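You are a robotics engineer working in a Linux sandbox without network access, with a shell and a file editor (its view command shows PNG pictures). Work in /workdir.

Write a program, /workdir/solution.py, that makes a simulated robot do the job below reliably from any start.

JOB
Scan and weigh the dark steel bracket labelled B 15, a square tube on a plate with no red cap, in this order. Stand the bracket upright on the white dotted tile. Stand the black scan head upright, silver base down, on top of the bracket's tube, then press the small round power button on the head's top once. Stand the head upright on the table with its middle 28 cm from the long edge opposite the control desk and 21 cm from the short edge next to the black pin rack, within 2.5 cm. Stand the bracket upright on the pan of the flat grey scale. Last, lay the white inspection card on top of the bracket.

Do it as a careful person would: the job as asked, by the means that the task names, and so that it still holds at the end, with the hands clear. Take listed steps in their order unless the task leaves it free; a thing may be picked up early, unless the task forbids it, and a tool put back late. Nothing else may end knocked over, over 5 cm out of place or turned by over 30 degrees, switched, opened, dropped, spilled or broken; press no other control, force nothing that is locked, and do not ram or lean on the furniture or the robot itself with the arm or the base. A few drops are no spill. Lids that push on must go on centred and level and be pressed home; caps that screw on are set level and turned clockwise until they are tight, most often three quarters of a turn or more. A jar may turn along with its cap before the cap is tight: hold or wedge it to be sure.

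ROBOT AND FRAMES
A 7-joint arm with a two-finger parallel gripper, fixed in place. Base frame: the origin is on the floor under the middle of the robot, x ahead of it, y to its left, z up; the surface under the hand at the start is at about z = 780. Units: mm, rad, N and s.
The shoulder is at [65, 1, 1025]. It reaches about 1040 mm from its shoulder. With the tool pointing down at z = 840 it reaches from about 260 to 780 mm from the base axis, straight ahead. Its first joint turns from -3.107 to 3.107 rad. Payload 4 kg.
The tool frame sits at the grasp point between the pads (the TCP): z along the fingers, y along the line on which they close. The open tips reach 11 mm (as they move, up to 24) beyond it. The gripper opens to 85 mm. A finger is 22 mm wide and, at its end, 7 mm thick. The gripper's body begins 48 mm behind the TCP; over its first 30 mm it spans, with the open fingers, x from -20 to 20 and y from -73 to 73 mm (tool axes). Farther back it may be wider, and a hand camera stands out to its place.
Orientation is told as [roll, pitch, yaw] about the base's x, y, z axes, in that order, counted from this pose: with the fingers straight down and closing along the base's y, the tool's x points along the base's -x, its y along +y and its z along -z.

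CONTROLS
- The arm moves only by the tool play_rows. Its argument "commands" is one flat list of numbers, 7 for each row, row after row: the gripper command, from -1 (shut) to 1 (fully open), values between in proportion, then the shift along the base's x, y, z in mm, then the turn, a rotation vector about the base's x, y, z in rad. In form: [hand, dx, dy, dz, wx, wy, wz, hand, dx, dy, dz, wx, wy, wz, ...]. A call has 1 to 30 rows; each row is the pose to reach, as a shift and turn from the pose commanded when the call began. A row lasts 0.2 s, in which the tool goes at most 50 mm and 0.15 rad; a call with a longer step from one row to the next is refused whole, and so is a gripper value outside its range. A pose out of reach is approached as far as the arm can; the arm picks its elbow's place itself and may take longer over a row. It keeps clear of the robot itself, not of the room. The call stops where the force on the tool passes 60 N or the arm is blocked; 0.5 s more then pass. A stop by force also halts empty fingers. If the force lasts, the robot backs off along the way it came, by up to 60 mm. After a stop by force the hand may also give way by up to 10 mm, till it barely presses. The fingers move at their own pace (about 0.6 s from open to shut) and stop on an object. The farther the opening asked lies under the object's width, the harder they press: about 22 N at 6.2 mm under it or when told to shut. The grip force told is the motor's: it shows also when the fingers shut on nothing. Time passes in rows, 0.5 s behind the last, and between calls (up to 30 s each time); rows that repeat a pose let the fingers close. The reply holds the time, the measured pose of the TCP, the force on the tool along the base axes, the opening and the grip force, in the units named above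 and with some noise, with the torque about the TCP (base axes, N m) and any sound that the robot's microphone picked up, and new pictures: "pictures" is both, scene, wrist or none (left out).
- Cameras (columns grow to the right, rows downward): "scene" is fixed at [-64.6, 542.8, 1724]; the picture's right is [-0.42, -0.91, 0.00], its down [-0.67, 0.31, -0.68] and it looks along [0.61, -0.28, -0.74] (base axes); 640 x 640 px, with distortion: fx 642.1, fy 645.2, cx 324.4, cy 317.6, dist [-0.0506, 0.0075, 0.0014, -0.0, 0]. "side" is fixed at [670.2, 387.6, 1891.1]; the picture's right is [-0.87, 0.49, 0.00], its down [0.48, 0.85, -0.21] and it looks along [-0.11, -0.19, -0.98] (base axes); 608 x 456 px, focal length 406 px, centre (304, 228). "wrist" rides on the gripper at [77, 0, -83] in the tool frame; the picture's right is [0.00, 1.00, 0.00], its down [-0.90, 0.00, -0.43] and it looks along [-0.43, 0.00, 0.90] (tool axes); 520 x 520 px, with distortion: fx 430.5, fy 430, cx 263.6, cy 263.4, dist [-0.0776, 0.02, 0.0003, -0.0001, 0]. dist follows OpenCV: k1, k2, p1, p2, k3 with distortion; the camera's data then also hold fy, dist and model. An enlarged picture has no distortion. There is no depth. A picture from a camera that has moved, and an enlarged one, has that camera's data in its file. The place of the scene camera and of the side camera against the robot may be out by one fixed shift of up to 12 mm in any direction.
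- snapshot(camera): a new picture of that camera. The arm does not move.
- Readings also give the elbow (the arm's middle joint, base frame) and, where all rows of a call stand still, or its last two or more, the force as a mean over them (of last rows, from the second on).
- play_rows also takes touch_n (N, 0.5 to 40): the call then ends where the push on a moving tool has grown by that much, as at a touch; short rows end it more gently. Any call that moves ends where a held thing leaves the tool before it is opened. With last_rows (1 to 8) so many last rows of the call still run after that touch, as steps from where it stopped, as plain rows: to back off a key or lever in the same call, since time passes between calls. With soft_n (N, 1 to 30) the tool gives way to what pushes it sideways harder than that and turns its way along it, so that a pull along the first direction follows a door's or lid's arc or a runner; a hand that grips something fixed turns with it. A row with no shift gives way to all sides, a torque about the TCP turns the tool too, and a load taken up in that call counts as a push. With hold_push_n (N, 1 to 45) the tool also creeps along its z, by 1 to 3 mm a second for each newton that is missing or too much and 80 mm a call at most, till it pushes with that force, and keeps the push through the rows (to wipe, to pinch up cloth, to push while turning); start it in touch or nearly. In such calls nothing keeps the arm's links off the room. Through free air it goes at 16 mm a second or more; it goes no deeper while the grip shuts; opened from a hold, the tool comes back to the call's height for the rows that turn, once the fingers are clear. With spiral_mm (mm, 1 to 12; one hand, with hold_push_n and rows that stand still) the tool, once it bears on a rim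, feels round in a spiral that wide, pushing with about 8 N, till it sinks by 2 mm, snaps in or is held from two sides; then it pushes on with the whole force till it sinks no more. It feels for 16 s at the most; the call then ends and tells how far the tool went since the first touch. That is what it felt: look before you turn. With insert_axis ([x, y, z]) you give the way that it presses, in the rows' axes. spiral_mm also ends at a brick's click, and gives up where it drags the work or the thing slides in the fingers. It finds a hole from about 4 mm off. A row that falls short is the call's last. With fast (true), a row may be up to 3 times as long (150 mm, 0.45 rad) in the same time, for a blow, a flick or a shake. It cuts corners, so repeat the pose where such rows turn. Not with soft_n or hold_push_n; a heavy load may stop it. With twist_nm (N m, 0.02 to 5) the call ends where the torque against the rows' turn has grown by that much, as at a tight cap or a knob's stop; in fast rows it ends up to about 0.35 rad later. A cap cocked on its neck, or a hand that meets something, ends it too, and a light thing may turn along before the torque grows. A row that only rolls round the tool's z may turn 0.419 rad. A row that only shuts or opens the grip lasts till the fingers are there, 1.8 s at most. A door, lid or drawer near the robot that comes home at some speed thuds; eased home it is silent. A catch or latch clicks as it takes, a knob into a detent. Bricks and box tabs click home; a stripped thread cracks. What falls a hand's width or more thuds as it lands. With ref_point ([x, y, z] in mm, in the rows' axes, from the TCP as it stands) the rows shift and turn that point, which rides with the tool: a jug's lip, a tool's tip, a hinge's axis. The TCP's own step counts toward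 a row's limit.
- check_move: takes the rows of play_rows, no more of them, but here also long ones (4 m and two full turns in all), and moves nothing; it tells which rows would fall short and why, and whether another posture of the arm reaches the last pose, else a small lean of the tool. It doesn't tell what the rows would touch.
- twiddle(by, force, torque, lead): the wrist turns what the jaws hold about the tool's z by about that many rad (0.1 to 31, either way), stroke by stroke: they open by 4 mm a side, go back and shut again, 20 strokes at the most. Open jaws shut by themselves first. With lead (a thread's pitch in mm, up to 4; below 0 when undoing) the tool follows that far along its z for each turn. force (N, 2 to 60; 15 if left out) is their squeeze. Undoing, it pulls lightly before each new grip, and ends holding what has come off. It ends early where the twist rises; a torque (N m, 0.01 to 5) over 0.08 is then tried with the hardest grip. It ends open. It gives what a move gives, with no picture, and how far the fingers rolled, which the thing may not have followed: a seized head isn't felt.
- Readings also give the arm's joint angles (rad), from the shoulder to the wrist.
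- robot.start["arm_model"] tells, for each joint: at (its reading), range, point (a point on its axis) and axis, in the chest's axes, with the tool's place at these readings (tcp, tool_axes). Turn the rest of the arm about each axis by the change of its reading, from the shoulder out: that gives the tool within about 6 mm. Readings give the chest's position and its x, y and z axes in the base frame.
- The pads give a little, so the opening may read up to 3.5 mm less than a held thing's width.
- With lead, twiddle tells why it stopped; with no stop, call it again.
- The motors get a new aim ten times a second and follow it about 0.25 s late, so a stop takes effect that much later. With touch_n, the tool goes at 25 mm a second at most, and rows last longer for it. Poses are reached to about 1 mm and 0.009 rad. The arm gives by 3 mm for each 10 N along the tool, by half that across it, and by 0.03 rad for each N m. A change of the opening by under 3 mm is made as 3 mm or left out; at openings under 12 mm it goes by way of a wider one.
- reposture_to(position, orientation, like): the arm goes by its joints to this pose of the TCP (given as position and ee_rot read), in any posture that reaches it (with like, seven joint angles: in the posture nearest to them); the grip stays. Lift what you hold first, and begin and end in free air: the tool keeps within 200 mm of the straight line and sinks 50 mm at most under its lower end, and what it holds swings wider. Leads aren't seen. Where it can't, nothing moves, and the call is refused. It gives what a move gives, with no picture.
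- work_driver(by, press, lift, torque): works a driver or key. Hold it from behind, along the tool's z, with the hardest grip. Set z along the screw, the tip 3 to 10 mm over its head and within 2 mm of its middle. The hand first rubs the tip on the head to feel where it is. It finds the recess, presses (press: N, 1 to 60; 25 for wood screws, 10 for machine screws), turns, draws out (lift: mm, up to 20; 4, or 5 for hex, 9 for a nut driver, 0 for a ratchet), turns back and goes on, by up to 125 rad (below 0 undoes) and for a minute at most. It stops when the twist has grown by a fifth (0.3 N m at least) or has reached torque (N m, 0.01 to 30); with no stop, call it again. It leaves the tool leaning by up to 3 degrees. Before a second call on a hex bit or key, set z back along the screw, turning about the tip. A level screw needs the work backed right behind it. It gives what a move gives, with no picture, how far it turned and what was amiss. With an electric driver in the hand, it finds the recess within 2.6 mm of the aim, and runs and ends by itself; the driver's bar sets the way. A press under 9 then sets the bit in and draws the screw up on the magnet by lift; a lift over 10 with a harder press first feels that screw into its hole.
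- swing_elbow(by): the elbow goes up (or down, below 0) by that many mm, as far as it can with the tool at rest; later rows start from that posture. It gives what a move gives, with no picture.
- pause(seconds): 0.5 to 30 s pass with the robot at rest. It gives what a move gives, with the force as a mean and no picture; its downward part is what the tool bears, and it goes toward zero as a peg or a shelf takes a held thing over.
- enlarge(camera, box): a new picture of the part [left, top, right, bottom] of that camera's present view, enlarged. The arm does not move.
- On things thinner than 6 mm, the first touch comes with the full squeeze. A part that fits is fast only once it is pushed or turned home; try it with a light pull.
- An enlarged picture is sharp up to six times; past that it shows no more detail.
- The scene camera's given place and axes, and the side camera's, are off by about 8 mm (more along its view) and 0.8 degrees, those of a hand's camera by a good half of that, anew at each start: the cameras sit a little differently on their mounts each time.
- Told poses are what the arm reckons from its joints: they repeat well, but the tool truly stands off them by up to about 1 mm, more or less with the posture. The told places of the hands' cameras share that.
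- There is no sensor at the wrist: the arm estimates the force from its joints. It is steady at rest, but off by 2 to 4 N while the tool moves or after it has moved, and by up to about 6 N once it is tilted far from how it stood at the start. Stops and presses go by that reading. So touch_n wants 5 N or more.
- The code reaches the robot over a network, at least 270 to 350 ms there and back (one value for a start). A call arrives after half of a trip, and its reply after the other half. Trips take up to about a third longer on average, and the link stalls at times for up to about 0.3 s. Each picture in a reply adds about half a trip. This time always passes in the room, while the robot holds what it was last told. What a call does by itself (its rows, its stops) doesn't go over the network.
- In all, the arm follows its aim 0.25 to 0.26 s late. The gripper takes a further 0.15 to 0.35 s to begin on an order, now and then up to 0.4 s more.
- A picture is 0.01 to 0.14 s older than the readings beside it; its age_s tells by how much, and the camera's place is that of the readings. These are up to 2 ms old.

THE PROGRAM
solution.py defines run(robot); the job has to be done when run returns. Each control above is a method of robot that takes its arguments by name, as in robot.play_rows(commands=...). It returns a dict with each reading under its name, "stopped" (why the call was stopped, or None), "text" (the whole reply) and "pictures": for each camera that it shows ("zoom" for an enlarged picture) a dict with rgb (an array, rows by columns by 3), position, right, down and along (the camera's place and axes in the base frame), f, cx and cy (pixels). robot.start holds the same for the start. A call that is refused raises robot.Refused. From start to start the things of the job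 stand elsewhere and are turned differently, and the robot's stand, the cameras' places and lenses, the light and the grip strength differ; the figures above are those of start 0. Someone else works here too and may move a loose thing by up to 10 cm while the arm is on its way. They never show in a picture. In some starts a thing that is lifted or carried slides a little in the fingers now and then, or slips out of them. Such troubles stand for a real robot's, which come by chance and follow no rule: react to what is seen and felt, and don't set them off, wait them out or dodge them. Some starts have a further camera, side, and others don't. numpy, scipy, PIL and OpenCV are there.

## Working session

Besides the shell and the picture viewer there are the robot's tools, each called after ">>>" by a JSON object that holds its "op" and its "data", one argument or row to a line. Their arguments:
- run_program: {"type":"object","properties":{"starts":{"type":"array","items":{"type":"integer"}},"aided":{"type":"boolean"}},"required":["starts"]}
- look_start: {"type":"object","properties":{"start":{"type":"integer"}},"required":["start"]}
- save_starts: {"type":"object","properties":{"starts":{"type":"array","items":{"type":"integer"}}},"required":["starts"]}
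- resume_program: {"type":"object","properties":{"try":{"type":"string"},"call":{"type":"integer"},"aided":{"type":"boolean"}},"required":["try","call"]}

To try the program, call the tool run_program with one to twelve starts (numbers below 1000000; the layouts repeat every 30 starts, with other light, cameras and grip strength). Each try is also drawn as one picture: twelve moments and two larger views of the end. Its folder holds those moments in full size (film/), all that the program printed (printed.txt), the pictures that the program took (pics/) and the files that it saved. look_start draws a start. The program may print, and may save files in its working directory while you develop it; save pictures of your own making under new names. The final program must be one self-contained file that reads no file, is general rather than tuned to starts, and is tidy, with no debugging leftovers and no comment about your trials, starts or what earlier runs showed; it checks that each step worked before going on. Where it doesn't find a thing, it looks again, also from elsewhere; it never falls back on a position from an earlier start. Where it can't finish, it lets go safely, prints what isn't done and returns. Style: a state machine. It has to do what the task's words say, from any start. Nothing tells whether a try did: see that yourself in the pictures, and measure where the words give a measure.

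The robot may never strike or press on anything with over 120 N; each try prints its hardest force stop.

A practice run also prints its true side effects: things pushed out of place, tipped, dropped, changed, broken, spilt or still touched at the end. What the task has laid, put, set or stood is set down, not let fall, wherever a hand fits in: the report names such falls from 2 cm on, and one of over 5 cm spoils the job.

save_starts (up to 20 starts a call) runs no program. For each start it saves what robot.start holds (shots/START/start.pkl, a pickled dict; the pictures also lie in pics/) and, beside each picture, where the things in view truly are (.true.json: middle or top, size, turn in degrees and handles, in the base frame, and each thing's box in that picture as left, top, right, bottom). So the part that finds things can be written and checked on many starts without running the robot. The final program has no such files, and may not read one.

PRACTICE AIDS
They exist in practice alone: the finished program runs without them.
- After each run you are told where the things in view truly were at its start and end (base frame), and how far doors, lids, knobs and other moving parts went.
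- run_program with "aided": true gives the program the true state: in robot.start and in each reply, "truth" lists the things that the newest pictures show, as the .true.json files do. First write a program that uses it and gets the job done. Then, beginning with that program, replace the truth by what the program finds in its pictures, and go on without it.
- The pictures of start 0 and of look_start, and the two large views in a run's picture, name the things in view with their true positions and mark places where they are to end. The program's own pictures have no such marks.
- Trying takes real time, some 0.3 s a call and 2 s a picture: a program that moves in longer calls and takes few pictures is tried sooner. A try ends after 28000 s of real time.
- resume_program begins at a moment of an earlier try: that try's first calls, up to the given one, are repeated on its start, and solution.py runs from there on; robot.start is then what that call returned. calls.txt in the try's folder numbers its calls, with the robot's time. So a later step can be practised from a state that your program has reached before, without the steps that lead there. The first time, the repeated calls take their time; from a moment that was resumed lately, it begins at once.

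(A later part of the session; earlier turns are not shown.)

```bash
cd /workdir; wc -l src/*.py dev/*; cat src/00_head.py src/10_vision.py
```

```text
    95 src/00_head.py
   235 src/10_vision.py
    63 src/20_things.py
   270 src/30_arm.py
   223 src/40_work.py
   381 src/50_job.py
     4 dev/build.sh
    34 dev/c1.py
     9 dev/c2.py
    11 dev/c3.py
    17 dev/c4.py
    41 dev/c5.py
    14 dev/c6.py
    10 dev/c7.py
    12 dev/c8.py
    34 dev/cam0.py
    35 dev/data.py
   130 dev/debug.py
    33 dev/ev.py
     1 dev/he0.npy
    25 dev/kin0.py
    33 dev/lib0.py
   100 dev/lib1.py
    31 dev/log.py
     3 dev/mk.py
    61 dev/mock.py
     9 dev/mont.py
    22 dev/sheet.py
    26 dev/t1.py
    12 dev/t2.py
    20 dev/t3.py
    20 dev/t4.py
    15 dev/t5.py
     9 dev/t6.py
    12 dev/t7.py
    10 dev/t8.py
    35 dev/vt.py
  2095 total
"""Scan and weigh bracket B 15.

The job runs as a state machine (class Job).  Things are found by matching edge models of
their shapes to the camera pictures; moves are chosen among many candidates by simulating the
arm.  Units are mm, rad and N in the robot's base frame.  Poses are 4 x 4 matrices.
"""
import collections
import contextlib
import enum
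import itertools
import math

import cv2
import numpy as np
from scipy.optimize import least_squares
from scipy.spatial.transform import Rotation

X, Y, Z = np.eye(3)
DEG = math.pi / 180


class Trouble(Exception):
    """A step did not work as planned; the state machine decides what comes next."""


class OutOfReach(Trouble):
    """No way of doing a step is within the arm's reach."""


# ------------------------------------------------------------------------------ geometry

def shift(*xyz):
    pose = np.eye(4)
    pose[:3, 3] = np.hstack(xyz)
    return pose


def turn(axis, angle=1.0):
    pose = np.eye(4)
    pose[:3, :3] = cv2.Rodrigues(np.asarray(axis, float) * angle)[0]
    return pose


def stand(x, y, z, yaw):
    """The pose of an upright thing with the middle of its foot at x, y, z."""
    return shift(x, y, z) @ turn(Z, yaw)


def place_of(pose):
    return pose[..., :3, 3]


def yaw_of(pose):
    return math.atan2(pose[1, 0], pose[0, 0])


def wrap(angle, period=2 * math.pi):
    return (angle + period / 2) % period - period / 2


def apply(pose, points):
    return np.asarray(points, float) @ pose[:3, :3].T + pose[:3, 3]


def apart(a, b):
    """The level distance between the places of two poses."""
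    return math.hypot(a[0, 3] - b[0, 3], a[1, 3] - b[1, 3])


def differs(a, b):
    return apart(a, b) > 10 or abs(wrap(yaw_of(a) - yaw_of(b))) > 6 * DEG


def raised(pose, height):
    return shift(0, 0, height) @ pose


def unit(v):
    return v / (np.linalg.norm(v, axis=-1, keepdims=True) + 1e-12)


def turn_between(a, b):
    """The rotation vector, in base axes, that turns pose a into pose b."""
    return Rotation.from_matrix(b[:3, :3] @ a[:3, :3].T).as_rotvec()


def blend(a, b, parts):
    """Poses on the straight way from a to b, at the given parts of the way."""
    parts = np.asarray(parts, float)[:, None]
    poses = np.tile(np.eye(4), (len(parts), 1, 1))
    poses[:, :3, :3] = Rotation.from_rotvec(parts * turn_between(a, b)).as_matrix() @ a[:3, :3]
    poses[:, :3, 3] = place_of(a) + parts * (place_of(b) - place_of(a))
    return poses


# -------------------------------------------------------------------------------- pictures

class View:
    """An undistorted picture and its camera.  `mount` corrects the camera's told pose."""

    def __init__(self, picture, mount=np.eye(4)):
        self.f, self.centre = picture["f"], np.array([picture["cx"], picture["cy"]])
        self.rgb = np.ascontiguousarray(picture["rgb"])
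        if "dist" in picture:
            lens = np.array([[self.f, 0, self.centre[0]], [0, self.f, self.centre[1]], [0, 0, 1]])
            told = lens.copy()
            told[1, 1] = picture.get("fy", self.f)
            self.rgb = cv2.undistort(self.rgb, told, np.array(picture["dist"], float), None, lens)
        axes = np.array([picture["right"], picture["down"], picture["along"]], float).T
        self.told = shift(picture["position"])
        self.told[:3, :3] = Rotation.from_matrix(axes).as_matrix()
        self.pose = self.told @ mount
        self.grey = cv2.cvtColor(self.rgb, cv2.COLOR_RGB2GRAY).astype(np.float32)
        self.clear = np.zeros(self.grey.shape, np.uint8)
        self.clear[3:-3, 3:-3] = 1
        self._slopes = {}

    def project(self, points):
        local = (points - place_of(self.pose)) @ self.pose[:3, :3]
        return self.f * local[..., :2] / np.maximum(local[..., 2:], 1.0) + self.centre

    def mm_per_pixel(self, point):
        return np.linalg.norm(point - place_of(self.pose)) / self.f

    def cover(self, points):
        """Marks the part of the picture that these points enclose as hidden."""
        hull = cv2.convexHull(np.clip(self.project(points), -4000, 4000).astype(np.int32))
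        cv2.fillConvexPoly(self.clear, hull, 0)

    def shows(self, points):
        return sample(self.clear, self.project(points), cv2.INTER_NEAREST) > 0

    def slopes(self, blur):
        """The gradient of the log brightness, scaled to read an edge's contrast."""
        blur = 1.25 ** round(math.log(max(blur, 0.8), 1.25))
        if blur not in self._slopes:
            smooth = cv2.GaussianBlur(np.log(self.grey + 15), (0, 0), blur)
            gain = math.sqrt(2 * math.pi * (blur ** 2 + 1)) / 8
            self._slopes[blur] = np.dstack([cv2.Sobel(smooth, -1, 1, 0), cv2.Sobel(smooth, -1, 0, 1)]) * gain
        return self._slopes[blur]


def sample(image, pixels, how=cv2.INTER_LINEAR):
    grid = np.asarray(pixels, np.float32)
    form = grid.shape[:-1] + image.shape[2:]
    return cv2.remap(image, grid.reshape(len(grid), -1, 2), None, how).reshape(form) if grid.size else np.zeros(form)


class Shape:
    """A thing's edges as short samples in its own frame, and the solids that may hide them."""

    def __init__(self, name, size, least):
        """least: the lowest score at which the thing counts as seen."""
        self.name, self.size, self.least = name, np.array(size, float), least
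        self.solids, self._rows = [], []

    def line(self, a, b, faces, outward, tone=0, weight=1.0, fine=False):
        """An edge between two faces.  tone: +1 if it is lighter within, -1 if darker, else 0."""
        a, b = np.array(a, float), np.array(b, float)
        count = max(1, round(np.linalg.norm(b - a) / 7))
        for part in (np.arange(count) + 0.5) / count:
            self._rows.append(np.hstack([a + part * (b - a), unit(b - a), *faces, outward, tone, weight, fine]))

    def patch(self, middle, half_a, half_b, corner=0.0, **style):
        """A rectangle on the face that looks along half_a x half_b."""
        face = unit(np.cross(half_a, half_b))
        for out, along in ((half_a, half_b), (-half_a, half_b), (half_b, half_a), (-half_b, half_a)):
            along = along - corner * unit(along)
            self.line(middle + out - along, middle + out + along, (face, face), unit(out), **style)

    def disc(self, middle, radius, count, **style):
        for angle in np.arange(count) * 2 * math.pi / count:
            out, along = turn(Z, angle)[:3, :2].T
            self.line(middle + radius * out - along, middle + radius * out + along, (Z, Z), out, **style)

    def block(self, low, high, corner=0.0, **style):
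        low, high = np.array(low, float), np.array(high, float)
        self.solids.append((low + 1, high - 1))
        middle, half = (low + high) / 2, np.diag(high - low) / 2
        for axis, side_a, side_b in itertools.product(range(3), (-1, 1), (-1, 1)):
            a, b = side_a * half[axis - 1], side_b * half[axis - 2]
            along = half[axis] - (corner * unit(half[axis]) if axis < 2 else 0)
            if axis < 2 or corner < 6:
                self.line(middle + a + b - along, middle + a + b + along, (unit(a), unit(b)),
                          unit(a) + unit(b), **style)

    def finish(self):
        rows = np.array(self._rows)
        self.points, self.along, self.face_a, self.face_b, self.outward = np.split(rows[:, :15], 5, axis=1)
        self.tone, self.weight, self.fine = rows[:, 15], rows[:, 16], rows[:, 17] > 0
        return self

    def edges(self, pose, view, fine=True):
        """The samples that face the view: own points, outward picture normals, tones, weights."""
        sight = apply(np.linalg.inv(pose), place_of(view.pose)) - self.points
        front_a = np.sum(unit(sight) * self.face_a, 1) > 0.05
        front_b = np.sum(unit(sight) * self.face_b, 1) > 0.05
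        crease = front_a & front_b & np.any(self.face_a != self.face_b, 1)
        seen = (front_a | front_b) & (fine | ~self.fine)
        sight = np.where(np.abs(sight) < 1e-6, 1e-6, sight)
        for low, high in self.solids:
            near, far = (low - self.points) / sight, (high - self.points) / sight
            seen &= np.maximum(np.minimum(near, far).max(1), 0) > np.maximum(near, far).min(1)
        points = self.points[seen]
        pixels, ahead, outside = view.project(
            apply(pose, [points, points + self.along[seen], points + self.outward[seen]]))
        normals = unit(ahead - pixels)[:, ::-1] * [1, -1]
        normals *= np.where(np.sum(normals * (outside - pixels), 1) < 0, -1, 1)[:, None]
        return points, normals, (self.tone * ~crease)[seen], (self.weight * np.where(crease, 0.25, 1))[seen]


def agreement(view, pixels, normals, tones, weights, blur):
    """How well the picture has the expected edges at these pixels, from 0 to 1."""
    slopes = sample(view.slopes(blur), pixels)
    across = slopes[..., 0] * normals[:, 0] + slopes[..., 1] * normals[:, 1]
    match = across ** 2 / (slopes[..., 0] ** 2 + slopes[..., 1] ** 2 + 0.07 ** 2)
    match = match ** 2 * (across * tones <= 0)
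    match[sample(view.clear, pixels, cv2.INTER_NEAREST) == 0] = 0.2
    return match @ weights / max(weights.sum(), 10)


def score(shape, pose, view):
    points, normals, tones, weights = shape.edges(pose, view)
    pixels = view.project(apply(pose, points))
    blur = 0.7 / view.mm_per_pixel(place_of(pose))
    return float(agreement(view, pixels, normals, tones, weights, blur))


def snap(shape, pose, view, reach):
    """Pairs the shape's samples with the picture's edges up to `reach` mm from them."""
    points, normals, tones, weights = shape.edges(pose, view, fine=reach < 4)
    pixels = view.project(apply(pose, points))
    span = max(reach / view.mm_per_pixel(place_of(pose)), 1.5)
    steps = np.linspace(-span, span, 25)
    slopes = sample(view.slopes(span / 5), pixels[:, None] + steps[:, None] * normals[:, None])
    across = np.sum(slopes * normals[:, None], 2)
    strength = np.where(tones[:, None] == 0, np.abs(across), -tones[:, None] * across)
    peaks = np.zeros(strength.shape, bool)
    peaks[:, 1:-1] = (strength[:, 1:-1] >= strength[:, :-2]) & (strength[:, 1:-1] > strength[:, 2:])
    merit = peaks * np.clip(strength, 0, 0.5) * (1 - 0.6 * (steps / span) ** 2)
    best = merit.argmax(1)
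    weights = weights * np.minimum(merit.max(1) / 0.2, 1) * view.shows(apply(pose, points))
    good = weights > 0.1
    targets = pixels + steps[best][:, None] * normals
    return points[good], targets[good], normals[good], weights[good]


def misfit(pairs, pose, view):
    points, targets, normals, _ = pairs
    return np.sum((view.project(apply(pose, points)) - targets) * normals, 1)


def refine(shape, pose, view, loose=False):
    """Slides and turns an upright pose (and lifts it, if loose) onto the picture's edges."""
    def nudged(step):
        return shift(*step[:2], step[2] * loose) @ pose @ turn(Z, 0.02 * step[3])

    for reach in (9, 6, 3.5, 2.5, 2) if loose else (2, 1.5):
        pairs = snap(shape, pose, view, reach)
        if len(pairs[0]) < 10:
            break
        for _ in range(3):
            errors = misfit(pairs, pose, view)
            rates = np.array([misfit(pairs, nudged(step), view) - errors for step in np.eye(4)]).T
            usual = max(reach / 3 / view.mm_per_pixel(place_of(pose)), 0.5)
            weighted = rates.T * pairs[3] / (1 + (errors / usual) ** 2)
            pose = nudged(np.linalg.solve(weighted @ rates + 0.05 * np.eye(4), -weighted @ errors))
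    return pose


def level_grid(count, step):
    ticks = (np.arange(count) - (count - 1) / 2) * step
    return np.stack(np.meshgrid(ticks, ticks, 0), -1).reshape(-1, 3)


def best_shift(shape, pose, view, shifts, step):
    """The score and pose of the best of these shifts, which lie `step` mm apart."""
    fine = step < 4
    points, normals, tones, weights = (a[::2 - fine].astype(np.float32) for a in shape.edges(pose, view, fine))
    local = ((shifts @ view.pose[:3, :3]).astype(np.float32)[:, None]
             + apply(np.linalg.inv(view.pose) @ pose, points).astype(np.float32))
    pixels = local[..., :2] * (np.float32(view.f) / local[..., 2:]) + view.centre.astype(np.float32)
    scores = agreement(view, pixels, normals, tones, weights, 0.5 * step / view.mm_per_pixel(place_of(pose)))
    return scores.max(), shift(shifts[scores.argmax()]) @ pose


def leaders(hits, count):
    """The poses of the best (score, pose) hits that differ from each other."""
    poses = []
    for _, pose in sorted(hits, key=lambda hit: -hit[0]):
        if all(apart(pose, other) > 9 or abs(wrap(yaw_of(pose) - yaw_of(other))) > 0.2 for other in poses):
            poses.append(pose)
        if len(poses) == count:
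            break
    return poses


def settle(shape, guesses, view, loose=False):
    """The best pose within a few mm and degrees of any of the guesses, and its score."""
    hits = [best_shift(shape, guess @ turn(Z, angle), view, level_grid(9, 1.8), 2.2)
            for guess in guesses for angle in np.arange(-3, 4) * 4.5 / max(shape.size[:2])]
    poses = [refine(shape, pose, view, loose) for pose in (guesses if loose else leaders(hits, 4))]
    return max(((pose, score(shape, pose, view)) for pose in poses), key=lambda hit: hit[1], default=(None, 0.0))


def search(shape, view, height, low, high, step=7.0, loose=False):
    """The best pose, with its score, of a shape that stands at `height` within a level box."""
    block = level_grid(20, step)
    yaws = np.linspace(0, 2 * math.pi, math.ceil(2.4 * max(shape.size[:2]) / step), endpoint=False)
    counts = np.ceil((np.array(high) - low) / (20 * step))
    middles = [(a + b) / 2 + (np.arange(n) - (n - 1) / 2) * 20 * step for a, b, n in zip(low, high, counts)]
    hits = []
    for x, y in itertools.product(*middles):
        shifts = block[view.shows(block + [x, y, height + shape.size[2] / 2])]
        if len(shifts):
            hits += [best_shift(shape, stand(x, y, height, yaw), view, shifts, step) for yaw in yaws]
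    return settle(shape, leaders(hits, 16), view, loose)


def dark_spots(view, pose, spots, radius):
    """Pairs the dark spots of a level face with their middles in the picture."""
    around = np.stack(np.meshgrid(*[np.linspace(-radius, radius, 19)] * 2, 0), -1).reshape(-1, 3)
    around, middles = around[np.linalg.norm(around, axis=1) <= radius], spots
    for _ in range(3):
        light = sample(view.grey, view.project(apply(pose, middles[:, None] + around)))
        ground, darkest = np.percentile(light, [60, 0], axis=1)[..., None]
        dark = np.maximum(0.75 * ground + 0.25 * darkest - light, 1e-6)
        middles = middles + dark @ around / dark.sum(1, keepdims=True)
    good = (ground - darkest > 40)[:, 0] & view.shows(apply(pose, middles))
    return spots[good], view.project(apply(pose, middles[good]))
```

```bash
cd /workdir; cat src/20_things.py src/30_arm.py
```

```text
# ------------------------------------------------------------------------ the job's things

TUBE = np.array([0.0, 0, 70])           # middle of the tube's rim, in the bracket's frame
BUTTON = np.array([48.5, 19, 144])      # top of the power button, in the head's frame
LAMPS = np.array([3.5, 21.5, 143])      # between the head's two lamps
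SEAT = np.array([5.5, 2, 0])            # goes over the tube's middle: a press then can't tip the head
PAN = np.array([0, 18, 18])             # middle of the pan, in the scale's frame
DOTS = np.array([(12.0 * column, 12 * row - 21, 16) for column in range(-3, 4) for row in range(6)])  # the tile's
HEAD_SPOT = np.array([280.0, 210.0])    # from the table's long and short edge


def bracket_shape():
    """Its origin is under the tube's middle; the plate reaches farther on one side."""
    shape, plate = Shape("bracket", (124, 96, 70), 0.45), 8.75 * X
    shape.block((-29.3, -27.1, 10), (29.3, 27.1, 70), tone=-1, weight=0.7)
    shape.patch(TUBE, 27.9 * X, 25.7 * Y, fine=True, weight=0.5)
    shape.patch(5 * Z, 33.3 * X, 31 * Y, corner=4, tone=-1, weight=0.5, fine=True)
    shape.patch(plate + 2 * Z, 54.8 * X, 44.6 * Y, corner=8, tone=-1)
    shape.patch(plate + 3 * Z, 51.6 * X, 41.6 * Y, corner=8, tone=1, weight=0.5, fine=True)
    for hole in ((42, -31.5, 6), (-42.5, -31.5, 6), (-42.5, 31.5, 6)):
        shape.disc(plate + hole, 4, 6, fine=True, weight=0.7)
    shape.patch(np.array([0, -27.5, 43]), 22 * X, 10 * Z, tone=1, weight=0.5, fine=True)
    return shape.finish()


def head_shape():
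    shape = Shape("scan head", (163, 108, 197), 0.45)
    shape.block((-73, -35.5, 68), (73, 35.5, 141), corner=5, tone=-1)
    shape.block((-69, -22.5, 142), (-7, 22.5, 175), corner=5, tone=-1, weight=0.3)
    shape.block((-17, -4.5, 182), (8, 4.5, 196), weight=0.7, fine=True)
    shape.solids.append((np.array([-50, -4.5, 178]), np.array([8, 4.5, 181])))
    shape.patch(55 * Z, 80 * X, 52 * Y, weight=0.5)
    shape.patch(np.array([-39.5, 0, 176]), 23 * X, 15.5 * Y, tone=1, weight=1.5)
    shape.patch(np.array([40, -13, 142]), 28 * X, 11 * Y, tone=-1, fine=True)
    shape.patch(np.array([29.5, -35.6, 106.5]), 22.5 * X, 14.5 * Z, tone=1, weight=1.5)
    return shape.finish()


def tile_shape():
    shape = Shape("tile", (100, 100, 16), 0.5)
    shape.patch(16 * Z, 50 * X, 50 * Y, tone=1)
    for dot in DOTS:
        shape.disc(dot, 2.1, 4, tone=-1, weight=0.5, fine=True)
    return shape.finish()


def scale_shape():
    shape = Shape("scale", (170, 220, 18), 0.4)
    shape.patch(17 * Z, 85 * X, 110 * Y, corner=20)
    shape.patch(np.array([0, -86, 18]), 30 * X, 12 * Y, weight=1.5)
    shape.disc(np.array([55, -86, 19]), 9, 8, tone=-1, weight=2.5)
    return shape.finish()


def card_shape():
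    shape = Shape("card", (127, 76, 1.5), 0.56)
    shape.patch(1.5 * Z, 63.5 * X, 38 * Y, tone=1)
    return shape.finish()


BRACKET, HEAD, TILE, SCALE, CARD = bracket_shape(), head_shape(), tile_shape(), scale_shape(), card_shape()




# --------------------------------------------------------------------------------- the arm

SHOULDER = np.array([60.0, 0, 1025])
UPPER_ARM, FOREARM, HAND = 420.8, 314.3, 309.5
DOWN = np.diag([-1.0, 1, -1, 1])        # the tool at zero roll, pitch and yaw
OPEN, SHUT = 85.0, 0.0

# Balls (x, y, z, radius) in the tool's frame that enclose the hand behind its fingertips.
HAND_BALLS = np.array([[0, 48, -65, 24], [0, -48, -65, 24], [0, 0, -70, 25], [0, 0, -120, 44],
                       [85, 0, -95, 32], [-50, 0, -95, 26], [55, 20, -190, 30], [55, -20, -190, 30],
                       [0, 0, -180, 48], [0, 0, -245, 48], [0, 0, -HAND, 55]], float)


def wrist_of(poses):
    return place_of(poses) - HAND * poses[..., :3, 2]


def backed(pose, distance):
    return pose @ shift(0, 0, -distance)


def standoff(pose, distance, most=690):
    """The pose backed off along the fingers, and swung round its old TCP into easy reach."""
    to_shoulder, back = SHOULDER - place_of(pose), -pose[:3, 2]
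    span, length = np.linalg.norm(to_shoulder), HAND + distance
    angle = math.acos(unit(to_shoulder) @ back)
    reach = np.clip(np.linalg.norm(length * back - to_shoulder), 320, most)
    easy = math.acos(np.clip((span ** 2 + length ** 2 - reach ** 2) / (2 * span * length), -1, 1))
    swing = turn(unit(np.cross(to_shoulder, back)), easy - angle)
    return shift(place_of(pose)) @ swing @ shift(-place_of(pose)) @ backed(pose, distance)


class Kinematics:
    """The arm's joints and links, for many postures at once."""

    def __init__(self, start):
        model = start["arm_model"]
        chest = shift(start["chest position"])
        chest[:3, :3] = np.transpose(start["chest axes"])
        self.at = np.array(model["at"])
        self.low, self.high = np.transpose(model["range"])
        self.points = apply(chest, model["point"])
        self.axes = unit(np.array(model["axis"]) @ chest[:3, :3].T)
        self.tool = chest @ shift(model["tcp"])
        self.tool[:3, :3] = Rotation.from_matrix(chest[:3, :3] @ np.transpose(model["tool_axes"])).as_matrix()
        self.twists = np.zeros((7, 4, 4))
        self.twists[:, :3, :3] = np.cross(np.eye(3), self.axes[:, None])
        self.twists[:, :3, 3] = np.cross(self.points, self.axes)

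    def forward(self, joints):
        """The tool's pose, and a point on and the direction of each joint's axis."""
        frame, points, axes = np.eye(4), [], []
        for index, twist in enumerate(self.twists):
            angle = (joints[..., index] - self.at[index])[..., None, None]
            frame = frame @ (np.eye(4) + np.sin(angle) * twist + (1 - np.cos(angle)) * (twist @ twist))
            points.append(frame[..., :3, :3] @ self.points[index] + place_of(frame))
            axes.append(frame[..., :3, :3] @ self.axes[index])
        return frame @ self.tool, np.stack(points, -2), np.stack(axes, -2)

    def track(self, joints, paths):
        """The postures in which the arm would follow these paths, one from each posture."""
        postures = []
        for goals in np.moveaxis(paths, 1, 0):
            for _ in range(8):
                poses, points, axes = self.forward(joints)
                error = np.c_[(place_of(goals) - place_of(poses)) / 300,
                              np.cross(poses[:, :3, :3], goals[:, :3, :3], axis=1).sum(2) / 2]
                rates = np.concatenate([np.cross(axes, place_of(poses)[:, None] - points) / 300, axes], 2)
                square = rates.transpose(0, 2, 1) @ rates + 1e-3 * np.eye(6)
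                step = (rates @ np.linalg.solve(square, error[..., None]))[..., 0]
                joints = joints + step / np.maximum(np.abs(step).max(1, keepdims=True) / 0.4, 1)
                if np.abs(step).max() < 0.03:
                    break
            postures.append(joints)
        return np.stack(postures, 1)

    @staticmethod
    def posture(pose, swivel, flip):
        """Joint angles for a pose, with the elbow swivelled from the top and one of two wrists."""
        wrist = wrist_of(pose) - SHOULDER
        span = np.linalg.norm(wrist)
        along = (span ** 2 + UPPER_ARM ** 2 - FOREARM ** 2) / (2 * span)
        up = apply(turn(unit(wrist), swivel), unit(Z - wrist[2] * wrist / span ** 2))
        elbow = along * unit(wrist) + math.sqrt(max(UPPER_ARM ** 2 - along ** 2, 0)) * up
        ahead = math.atan2(wrist[1], wrist[0])
        q1 = ahead + wrap(math.atan2(elbow[1], elbow[0]) - ahead, math.pi)
        q2 = math.atan2(elbow[0] * math.cos(q1) + elbow[1] * math.sin(q1), elbow[2])
        frame = turn(Z, q1) @ turn(Y, q2)
        forearm = unit(wrist - elbow) @ frame[:3, :3]
        q3, q4 = math.atan2(forearm[1], forearm[0]), math.acos(forearm[2])
        frame = frame @ turn(Z, q3) @ turn(Y, q4)
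        rest = frame.T[:3, :3] @ pose[:3, :3]
        q5, q6 = math.atan2(rest[1, 2], rest[0, 2]), math.acos(np.clip(rest[2, 2], -1, 1))
        q7 = math.atan2(-rest[2, 1], rest[2, 0])
        if flip:
            q5, q6, q7 = q5 + math.pi, -q6, q7 + math.pi
        return wrap(np.array([q1, q2, -q3, q4, -q5, q6, -q7]))

    def balls(self, joints):
        """The middles and radii of balls that enclose the arm and the hand."""
        poses, points, _ = self.forward(joints)
        elbow, wrist = points[..., 3:4, :], wrist_of(poses)[..., None, :]
        hand = place_of(poses)[..., None, :] + HAND_BALLS[:, :3] @ np.swapaxes(poses[..., :3, :3], -1, -2)
        upper = elbow + np.linspace(0, 0.66, 5)[:, None] * (SHOULDER - elbow)
        lower = elbow + np.linspace(0.25, 0.75, 3)[:, None] * (wrist - elbow)
        return np.concatenate([hand, upper, lower], -2), np.r_[HAND_BALLS[:, 3], np.full(8, 50.0)]


class Arm:
    """Moves the robot and keeps its latest readings."""

    def __init__(self, robot):
        self.robot, self.asked_opening = robot, OPEN
        self.read(robot.start)

    def read(self, reply):
        self.reply, self.opening, self.joints = reply, reply["opening"], np.array(reply["joint angles"])
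        self.pose = shift(reply["position"])
        self.pose[:3, :3] = Rotation.from_euler("xyz", reply["ee_rot"]).as_matrix() @ DOWN[:3, :3]

    def play(self, poses, **options):
        """Plays one row for each pose.  Returns why it was stopped, or None."""
        begin = self.pose
        for first in range(0, len(poses), 26):
            rows = [np.r_[2 * self.asked_opening / OPEN - 1, place_of(pose) - place_of(begin),
                          turn_between(begin, pose)] for pose in poses[first:first + 26]]
            self.read(self.robot.play_rows(commands=np.ravel(rows).tolist(), **options))
            begin = poses[first:first + 26][-1]
            if self.reply["stopped"]:
                return self.reply["stopped"]
            if np.linalg.norm(place_of(self.pose) - place_of(begin)) > 15:
                return "the arm fell short of its pose"
        return None

    def glide(self, *poses, speed=160, **options):
        """Goes smoothly through the poses, at about `speed` mm/s.  Returns why it stopped, or None."""
        poses = [self.pose, *poses]
        rows = [max(np.linalg.norm(place_of(b) - place_of(a)) / (0.2 * speed),
                    np.linalg.norm(turn_between(a, b)) / min(0.1, speed / 1000), 1e-6)
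                for a, b in zip(poses, poses[1:])]
        marks = np.r_[0, np.cumsum(rows)]
        count = math.ceil(marks[-1]) + 3
        pace = np.minimum(np.minimum(np.arange(1, count + 1), np.arange(count, 0, -1)) / 3, 1)
        legs = np.interp(np.cumsum(pace) / pace.sum() * marks[-1], marks, np.arange(len(poses)))
        starts = np.minimum(legs.astype(int), len(rows) - 1)
        steps = [blend(poses[i], poses[i + 1], [leg - i])[0] for i, leg in zip(starts, legs)]
        return self.play(steps + [poses[-1]], **options)

    def move(self, *poses, **options):
        stopped = self.glide(*poses, **options)
        if stopped:
            raise Trouble(f"a move was cut short ({stopped})")

    def feel(self, goal, force, speed=10):
        """Creeps toward the goal and tells whether it touched something on the way."""
        count = math.ceil(np.linalg.norm(place_of(goal) - place_of(self.pose)) / (0.2 * speed))
        return self.play(blend(self.pose, goal, np.arange(1, count + 1) / count), touch_n=force) is not None

    def set_opening(self, opening):
        self.asked_opening = opening
        self.play([self.pose] * 4)

    def reposture(self, pose, like):
        angles = Rotation.from_matrix(pose[:3, :3] @ DOWN[:3, :3]).as_euler("xyz")
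        self.read(self.robot.reposture_to(position=place_of(pose).tolist(), orientation=angles.tolist(),
                                          like=like.tolist()))
        if self.reply["stopped"]:
            raise Trouble(f"a move was cut short ({self.reply['stopped']})")


# -------------------------------------------------------------------------------- planning

class Box:
    """An upright obstacle."""

    def __init__(self, pose, low, high):
        self.inverse, self.top = np.linalg.inv(pose), pose[2, 3] + high[2]
        self.middle, self.half = (np.array(high) + low) / 2, (np.array(high) - low) / 2

    def gap(self, points, axes=3):
        beyond = np.abs(apply(self.inverse, points) - self.middle) - self.half
        return np.linalg.norm(np.maximum(beyond[..., :axes], 0), axis=-1)


ROBOT_STAND = [Box(np.eye(4), (-90, -130, 0), (160, 210, 740)),
               Box(np.eye(4), (20, -40, 740), (100, 40, 980)),
               Box(np.eye(4), (-80, 150, 740), (-40, 190, 2000))]

Plan = collections.namedtuple("Plan", "cost option posture")


class Pilot:
    """Picks, among ways to do a step, one that the arm can follow with room to spare."""

    # What it costs to begin in the present posture (None) or in a new one (swivel, flip).
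    BEGINNINGS = [(0.0, None)] + [(1.0 + abs(swivel) + flip / 2, (swivel, flip))
                                  for swivel in (0, -0.4, 0.4, -0.8, 0.8) for flip in (False, True)]

    def __init__(self, arm, kinematics):
        self.arm, self.kinematics = arm, kinematics

    def strain(self, joints, paths, room):
        """The cost of following each path in these postures; infinite where it can't be done."""
        middles, radii = self.kinematics.balls(joints)
        gap = np.min([(box.gap(middles) - radii).min((1, 2)) for box in ROBOT_STAND + room], 0)
        margins = np.minimum(joints - self.kinematics.low, self.kinematics.high - joints).min(1)
        missed = np.linalg.norm(wrist_of(self.kinematics.forward(joints)[0]) - wrist_of(paths), axis=2).max(1)
        straight_wrist = np.abs(joints[..., 5]).min(1)
        cost = (3 * np.maximum(1 - gap / 40, 0) ** 2 + 3 * np.sum(np.maximum(1 - margins / 0.35, 0) ** 2, 1)
                + np.maximum(1 - straight_wrist / 0.3, 0))
        return np.where((gap > 0) & (margins.min(1) > 0.02) & (missed < 5), cost, np.inf)

    def way_there(self, goals, beginnings, room):
        """The postures in which the arm would get to the goals, and what that costs."""
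        parts = np.linspace(0.1, 1, 10)
        straight = np.array([blend(self.arm.pose, goal, parts) for goal in goals])
        joints = np.tile(self.arm.joints, (len(goals), len(parts), 1))
        anew = np.array([beginning is not None for beginning in beginnings])
        if not anew.all():
            joints[~anew] = self.kinematics.track(joints[~anew, 0], straight[~anew])
        if anew.any():
            ends = np.array([self.kinematics.posture(goal, *beginning)
                             for goal, beginning in zip(goals, beginnings) if beginning])
            ends = self.kinematics.track(ends, goals[anew, None])
            joints[anew] += parts[:, None] * (ends - self.arm.joints)
        curved = self.kinematics.forward(joints)[0]
        stray = np.linalg.norm(place_of(curved) - place_of(straight), axis=2).max(1)
        curved[:, -1] = goals
        cost = self.strain(joints, np.where(anew[:, None, None, None], curved, straight), room)
        return joints[:, -1], cost + np.maximum(stray - 150, 0) / 50

    def rank(self, options, path_for, room, room_at_work):
        """Plans for the (cost, option) pairs that can be carried out, the cheapest first."""
        entries = sorted(((cost + extra, index, beginning) for index, (cost, _) in enumerate(options)
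                          for extra, beginning in self.BEGINNINGS), key=lambda entry: entry[0])
        paths, plans = {}, []
        while entries and (len(plans) < 4 or entries[0][0] < plans[0].cost):
            batch = []
            while entries and len(batch) < 150:
                cost, index, beginning = entries.pop(0)
                if index not in paths:
                    path = np.array(path_for(options[index][1]))
                    reach = np.linalg.norm(wrist_of(path) - SHOULDER, axis=1)
                    paths[index] = path if 250 < reach.min() and reach.max() < 727 else None
                if paths[index] is not None:
                    batch.append((cost, options[index][1], beginning, paths[index]))
            if batch:
                costs, chosen, beginnings, ways = zip(*batch)
                ways = np.array(ways)
                postures, travel = self.way_there(ways[:, 0], beginnings, room)
                totals = costs + travel + self.strain(self.kinematics.track(postures, ways), ways, room_at_work)
                plans += [Plan(total, option, posture if beginning else None)
                          for total, option, posture, beginning in zip(totals, chosen, postures, beginnings)
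                          if np.isfinite(total)]
                plans.sort(key=lambda plan: plan.cost)
        return plans

    def begin(self, options, path_for, room, room_at_work):
        """Moves to the beginning of the best option's path and returns that option."""
        for plan in self.rank(options, path_for, room, room_at_work)[:12]:
            goal = path_for(plan.option)[0]
            if plan.posture is None:
                self.arm.move(goal)
                return plan.option
            with contextlib.suppress(self.arm.robot.Refused):
                self.arm.reposture(goal, plan.posture)
                return plan.option
        raise OutOfReach("the arm has no way to get there")
```

```bash
cd /workdir; cat src/40_work.py
```

```text
# --------------------------------------------------------------------------- the workplace

TABLE_LEVEL = 780.0                     # roughly; it is measured before anything is touched
CLEARANCE = 28.0                        # kept under a carried thing
# From the table's corner: the table, control desk, pin rack, welding jig and stamping place.
FURNITURE = [((0, 0, -150), (890, 1340, 0)), ((645, 480, 0), (890, 1065, 150)), ((565, 35, 0), (605, 300, 70)),
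             ((770, -300, 0), (1100, 480, 400)), ((255, 1055, 0), (890, 1340, 30)), ((255, 1250, 0), (890, 1340, 90))]
SUPPORTS = {BRACKET: (TILE, SCALE), HEAD: (BRACKET, TILE, SCALE), CARD: (BRACKET, TILE, SCALE)}


def pointing(yaw, lean):
    """The tool pointing down, with its camera toward `yaw` and leaning over to that side."""
    return turn(Z, yaw) @ turn(Y, lean) @ turn(Z, math.pi) @ DOWN


def bearing(pose):
    """The direction of a pose's place as seen from the shoulder."""
    return math.atan2(pose[1, 3] - SHOULDER[1], pose[0, 3] - SHOULDER[0])


def footprint(shape):
    parts = np.meshgrid(np.linspace(-0.5, 0.5, 7), np.linspace(-0.5, 0.5, 5), 0)
    return np.stack(parts, -1).reshape(-1, 3) * shape.size


def curve(start, goal, spin, bow):
    """Level poses from start to the goal's place, bowed to the side and turning by `spin`."""
    parts = np.linspace(0, 1, 22)
    way = (place_of(goal) - place_of(start)) * [1, 1, 0]
    turned = np.clip(1.4 * parts - 0.25, 0, 1) * spin
    return np.array([shift(part * way + bow * math.sin(math.pi * part) * np.cross(Z, unit(way)))
                     @ start @ turn(Z, angle) for part, angle in zip(parts, turned)])


class Workplace:
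    """Where the table and the things are, as last seen."""

    def __init__(self):
        self.level, self.table, self.where = TABLE_LEVEL, None, {}

    def box(self, shape):
        return Box(self.where[shape], shape.size * [-0.5, -0.5, 0], shape.size * [0.5, 0.5, 1])

    def obstacles(self, *without):
        things = [self.box(shape) for shape in self.where if shape not in without]
        if self.table is not None:
            return things + [Box(self.table, low, high) for low, high in FURNITURE]
        unknown = (BRACKET if HEAD in self.where else HEAD).size[2]
        return things + [Box(shift(0, 0, self.level), (150, -800, -150), (1200, 1200, unknown))]

    def levels_near(self, shape, pose, within):
        """The levels, highest first, that the shape may rest on within that distance of a pose."""
        boxes = [self.box(other) for other in SUPPORTS.get(shape, ()) if other in self.where]
        tops = [box.top for box in boxes if box.gap(place_of(pose), axes=2) <= within]
        return sorted(tops, reverse=True) + [self.level]

    def stands_on(self, shape, support):
        box = self.box(support)
        return abs(self.where[shape][2, 3] - box.top) < 5 and box.gap(place_of(self.where[shape]), axes=2) == 0

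    def gaps(self, shape, poses, box):
        """How far the shape's footprint is from the box, at each of the poses."""
        corners = footprint(shape) @ np.swapaxes(poses[:, :3, :3], 1, 2) + place_of(poses)[:, None]
        return box.gap(corners, axes=2).min(1)

    def crowding(self, shape, poses):
        """For each pose of a thing on the table: from 0 in the open to 1 against something."""
        gaps = [self.gaps(shape, poses, box) for box in self.obstacles(shape) if box.top > self.level + 5]
        return np.maximum(1 - np.min(gaps, 0) / 25, 0)

    def carry_route(self, shape, start, goal, spin, bow):
        """Poses for a carried thing: low, and rising in good time over whatever lies under it."""
        poses = curve(start, goal, spin, bow)
        floor = np.r_[start[2, 3], np.full(len(poses) - 2, self.level), goal[2, 3]]
        for box in self.obstacles(shape):
            gaps = self.gaps(shape, poses, box)
            near = gaps < 30
            if box.top > start[2, 3] + 25:      # a tall neighbour is left behind, not climbed
                near &= (gaps < gaps[0] - 1) | (gaps == 0) & (np.arange(len(poses)) > 1)
            floor = np.where(near, np.maximum(floor, box.top), floor)
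        along = np.r_[0, np.cumsum(np.linalg.norm(np.diff(place_of(poses), axis=0), axis=1))]
        poses[:, 2, 3] = np.max(floor - 1.3 * np.abs(along - along[:, None]), 1) + CLEARANCE
        return poses


class Eyes:
    """Finds things with the hand's camera, taking hints from the scene camera."""

    FAR, NEAR = 260, 120                # how far from a thing the fingers are for a look at it

    def __init__(self, arm, pilot, workplace):
        self.arm, self.pilot, self.workplace = arm, pilot, workplace
        self.mount, self.calibrated = np.eye(4), False

    def picture(self, camera):
        return self.arm.robot.snapshot(camera=camera)["pictures"][camera]

    def wrist_view(self):
        view = View(self.picture("wrist"), self.mount)
        half = self.arm.opening / 2
        for side in (-1, 1):
            finger = [(x, side * y, z) for x in (-14, 14)
                      for y, z in ((half - 3, 24), (half + 11, 24), (half - 12, -45), (75, -45))]
            view.cover(apply(self.arm.pose, finger))
        return view

    def look_at(self, pose, side=0.0, lean=0.15, aside=(0, 0), distance=FAR, insist=0.3):
        """Points the camera at a place, from about `side` rad off the far side of it."""
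        def path_for(yaw):
            return [standoff(shift(place_of(pose)) @ pointing(yaw, lean) @ shift(*aside, 0), distance)]

        options = [(insist * abs(off), bearing(pose) + side + off) for off in np.linspace(-2.8, 2.8, 15)]
        room = self.workplace.obstacles()
        self.pilot.begin(options, path_for, room, room)

    def sight(self, shape, guess):
        """Looks for a thing near the guess, from where the hand is.  Tells whether it is there."""
        view, middle, hits = self.wrist_view(), place_of(guess)[:2], []
        for level in self.workplace.levels_near(shape, guess, 60):
            found = [(*search(shape, view, level, middle - 130, middle + 130, loose=not self.calibrated), 0)]
            if shape in self.workplace.where:
                found.append((*settle(shape, [stand(*middle, level, yaw_of(guess))], view), 0.05))
            hits += [(merit + favour, stand(*place_of(pose)[:2], level, yaw_of(pose))) for pose, merit, favour in found
                     if merit >= shape.least and level == self.workplace.levels_near(shape, pose, 0)[0]]
        if hits:
            self.workplace.where[shape] = max(hits, key=lambda hit: hit[0])[1]
        return bool(hits)

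    def confirm(self, shape):
        """Makes sure, from close by, that a thing is still where it was last seen."""
        pose, merit = settle(shape, [self.workplace.where[shape]], self.wrist_view())
        print("confirm", shape.name, round(merit, 2), round(apart(pose, self.workplace.where[shape]), 1))
        if merit < 0.3:
            raise Trouble(f"the {shape.name} is not where it was seen")

    def guesses(self, shape):
        """Places to look for a thing: where it was, where the scene camera sees it, everywhere."""
        level = self.workplace.level
        if shape in self.workplace.where:
            yield self.workplace.where[shape], 0.0
            yield self.workplace.where[shape], 1.5
        for side in (0.0, -1.5):
            pose, _ = search(shape, View(self.picture("scene")), level, (180, -500), (950, 850), step=9)
            if pose is not None:
                yield pose, side
        for y, x in itertools.product((250, 500, 750, 0, -250), (330, 560, 760)):
            yield shift(x, y, level), 0.0

    def find(self, shape):
        for guess, side in self.guesses(shape):
            with contextlib.suppress(Trouble):
                self.look_at(guess @ shift(0, 0, shape.size[2] / 2), side=side)
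                if self.sight(shape, guess):
                    return
        raise Trouble(f"the {shape.name} is nowhere to be seen")

    def lamps_lit(self):
        """Whether the scan head's lamps shine, seen from where the hand is."""
        view, head = self.wrist_view(), self.workplace.where[HEAD]
        patch = np.stack(np.meshgrid(np.arange(-6, 7), np.arange(-9, 10), 0), -1).reshape(-1, 3)
        light = sample(view.grey, view.project(apply(head, LAMPS + patch)))
        return np.percentile(light, 92) - np.median(light) > 70

    def calibrate(self):
        """Finds how the hand's camera sits, and the table's level, from four views of the tile."""
        tile, views = self.workplace.where[TILE], []
        for side, lean, aside in ((-1.7, 0.5, (0, -35)), (0.0, -0.1, (-25, 60)),
                                  (1.7, 0.5, (10, 35)), (0.0, 0.2, (-10, -60))):
            self.look_at(tile @ shift(0, 0, TILE.size[2]), side, lean, aside, insist=1.5)
            view = self.wrist_view()
            pose, merit = search(TILE, view, tile[2, 3], place_of(tile)[:2] - 40, place_of(tile)[:2] + 40, loose=True)
            if merit >= TILE.least and abs(wrap(yaw_of(pose) - yaw_of(tile))) < 0.2:
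                views.append((view, *dark_spots(view, pose, DOTS, 5)))
        views = [(view, dots, pixels) for view, dots, pixels in views if len(dots) > 15]
        if len(views) < 3:
            raise Trouble("the tile is out of sight")

        def unpack(values):
            return shift(values[:3]) @ turn(values[3:6]), shift(values[6:9]) @ tile @ turn(Z, values[9])

        def errors(values):
            """The misses in units of their usual size; a shift of a whole view counts for less."""
            mount, pose = unpack(values)
            misses = [values[:3] / 6, values[3:6] / 0.01, (pose[2, 3] - TABLE_LEVEL) / 5]
            for view, dots, pixels in views:
                view.pose = view.told @ mount
                miss = view.project(apply(pose, dots)) - pixels
                misses.append(np.ravel(miss - 0.95 * miss.mean(0)) / 0.2)
            return np.hstack(misses)

        values = least_squares(errors, np.zeros(10), loss="soft_l1", x_scale="jac").x
        if np.percentile(np.abs(errors(values)), 75) > 1.5 or np.linalg.norm(values[:3]) > 30:
            raise Trouble("the views of the tile don't agree")
        self.mount, self.workplace.where[TILE] = unpack(values)
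        self.workplace.level, self.calibrated = self.workplace.where[TILE][2, 3], True

    def find_edge(self, middle, outward):
        """The point, straight `outward` of `middle` or inward of it, where the table top ends."""
        inside = shift(middle - 40 * outward)
        self.look_at(inside, wrap(math.atan2(-outward[1], -outward[0]) - bearing(inside)), distance=330)
        view, across = self.wrist_view(), np.arange(-190.0, 190)
        best, found = 25, None
        for slant in np.linspace(-0.06, 0.06, 13):
            along = np.linspace(-130, 130, 66)[:, None] * (np.cross(Z, outward) + slant * outward)
            points = middle + across[:, None, None] * outward + along
            light, shown = sample(view.grey, view.project(points)), view.shows(points)
            shown = shown[:-4] & shown[4:]
            drop = np.sum((light[:-4] - light[4:]) * shown, 1) / np.maximum(shown.sum(1), 40)
            if drop.max() > best:
                best, found = drop.max(), middle + (across[drop.argmax()] + 2) * outward
        if found is None:
            raise Trouble("the table's edge is out of sight")
        return found

    def measure_table(self):
        level = self.workplace.level
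        left = self.find_edge(np.array([220, 550, level]), -X)
        right = self.find_edge(np.array([220, -100, level]), -X)
        end = self.find_edge(np.array([right[0] + 220, -370, level]), -Y)
        along = unit(left - right)
        self.workplace.table = stand(*(right + along * ((end - right) @ along)), math.atan2(-along[0], along[1]))
```

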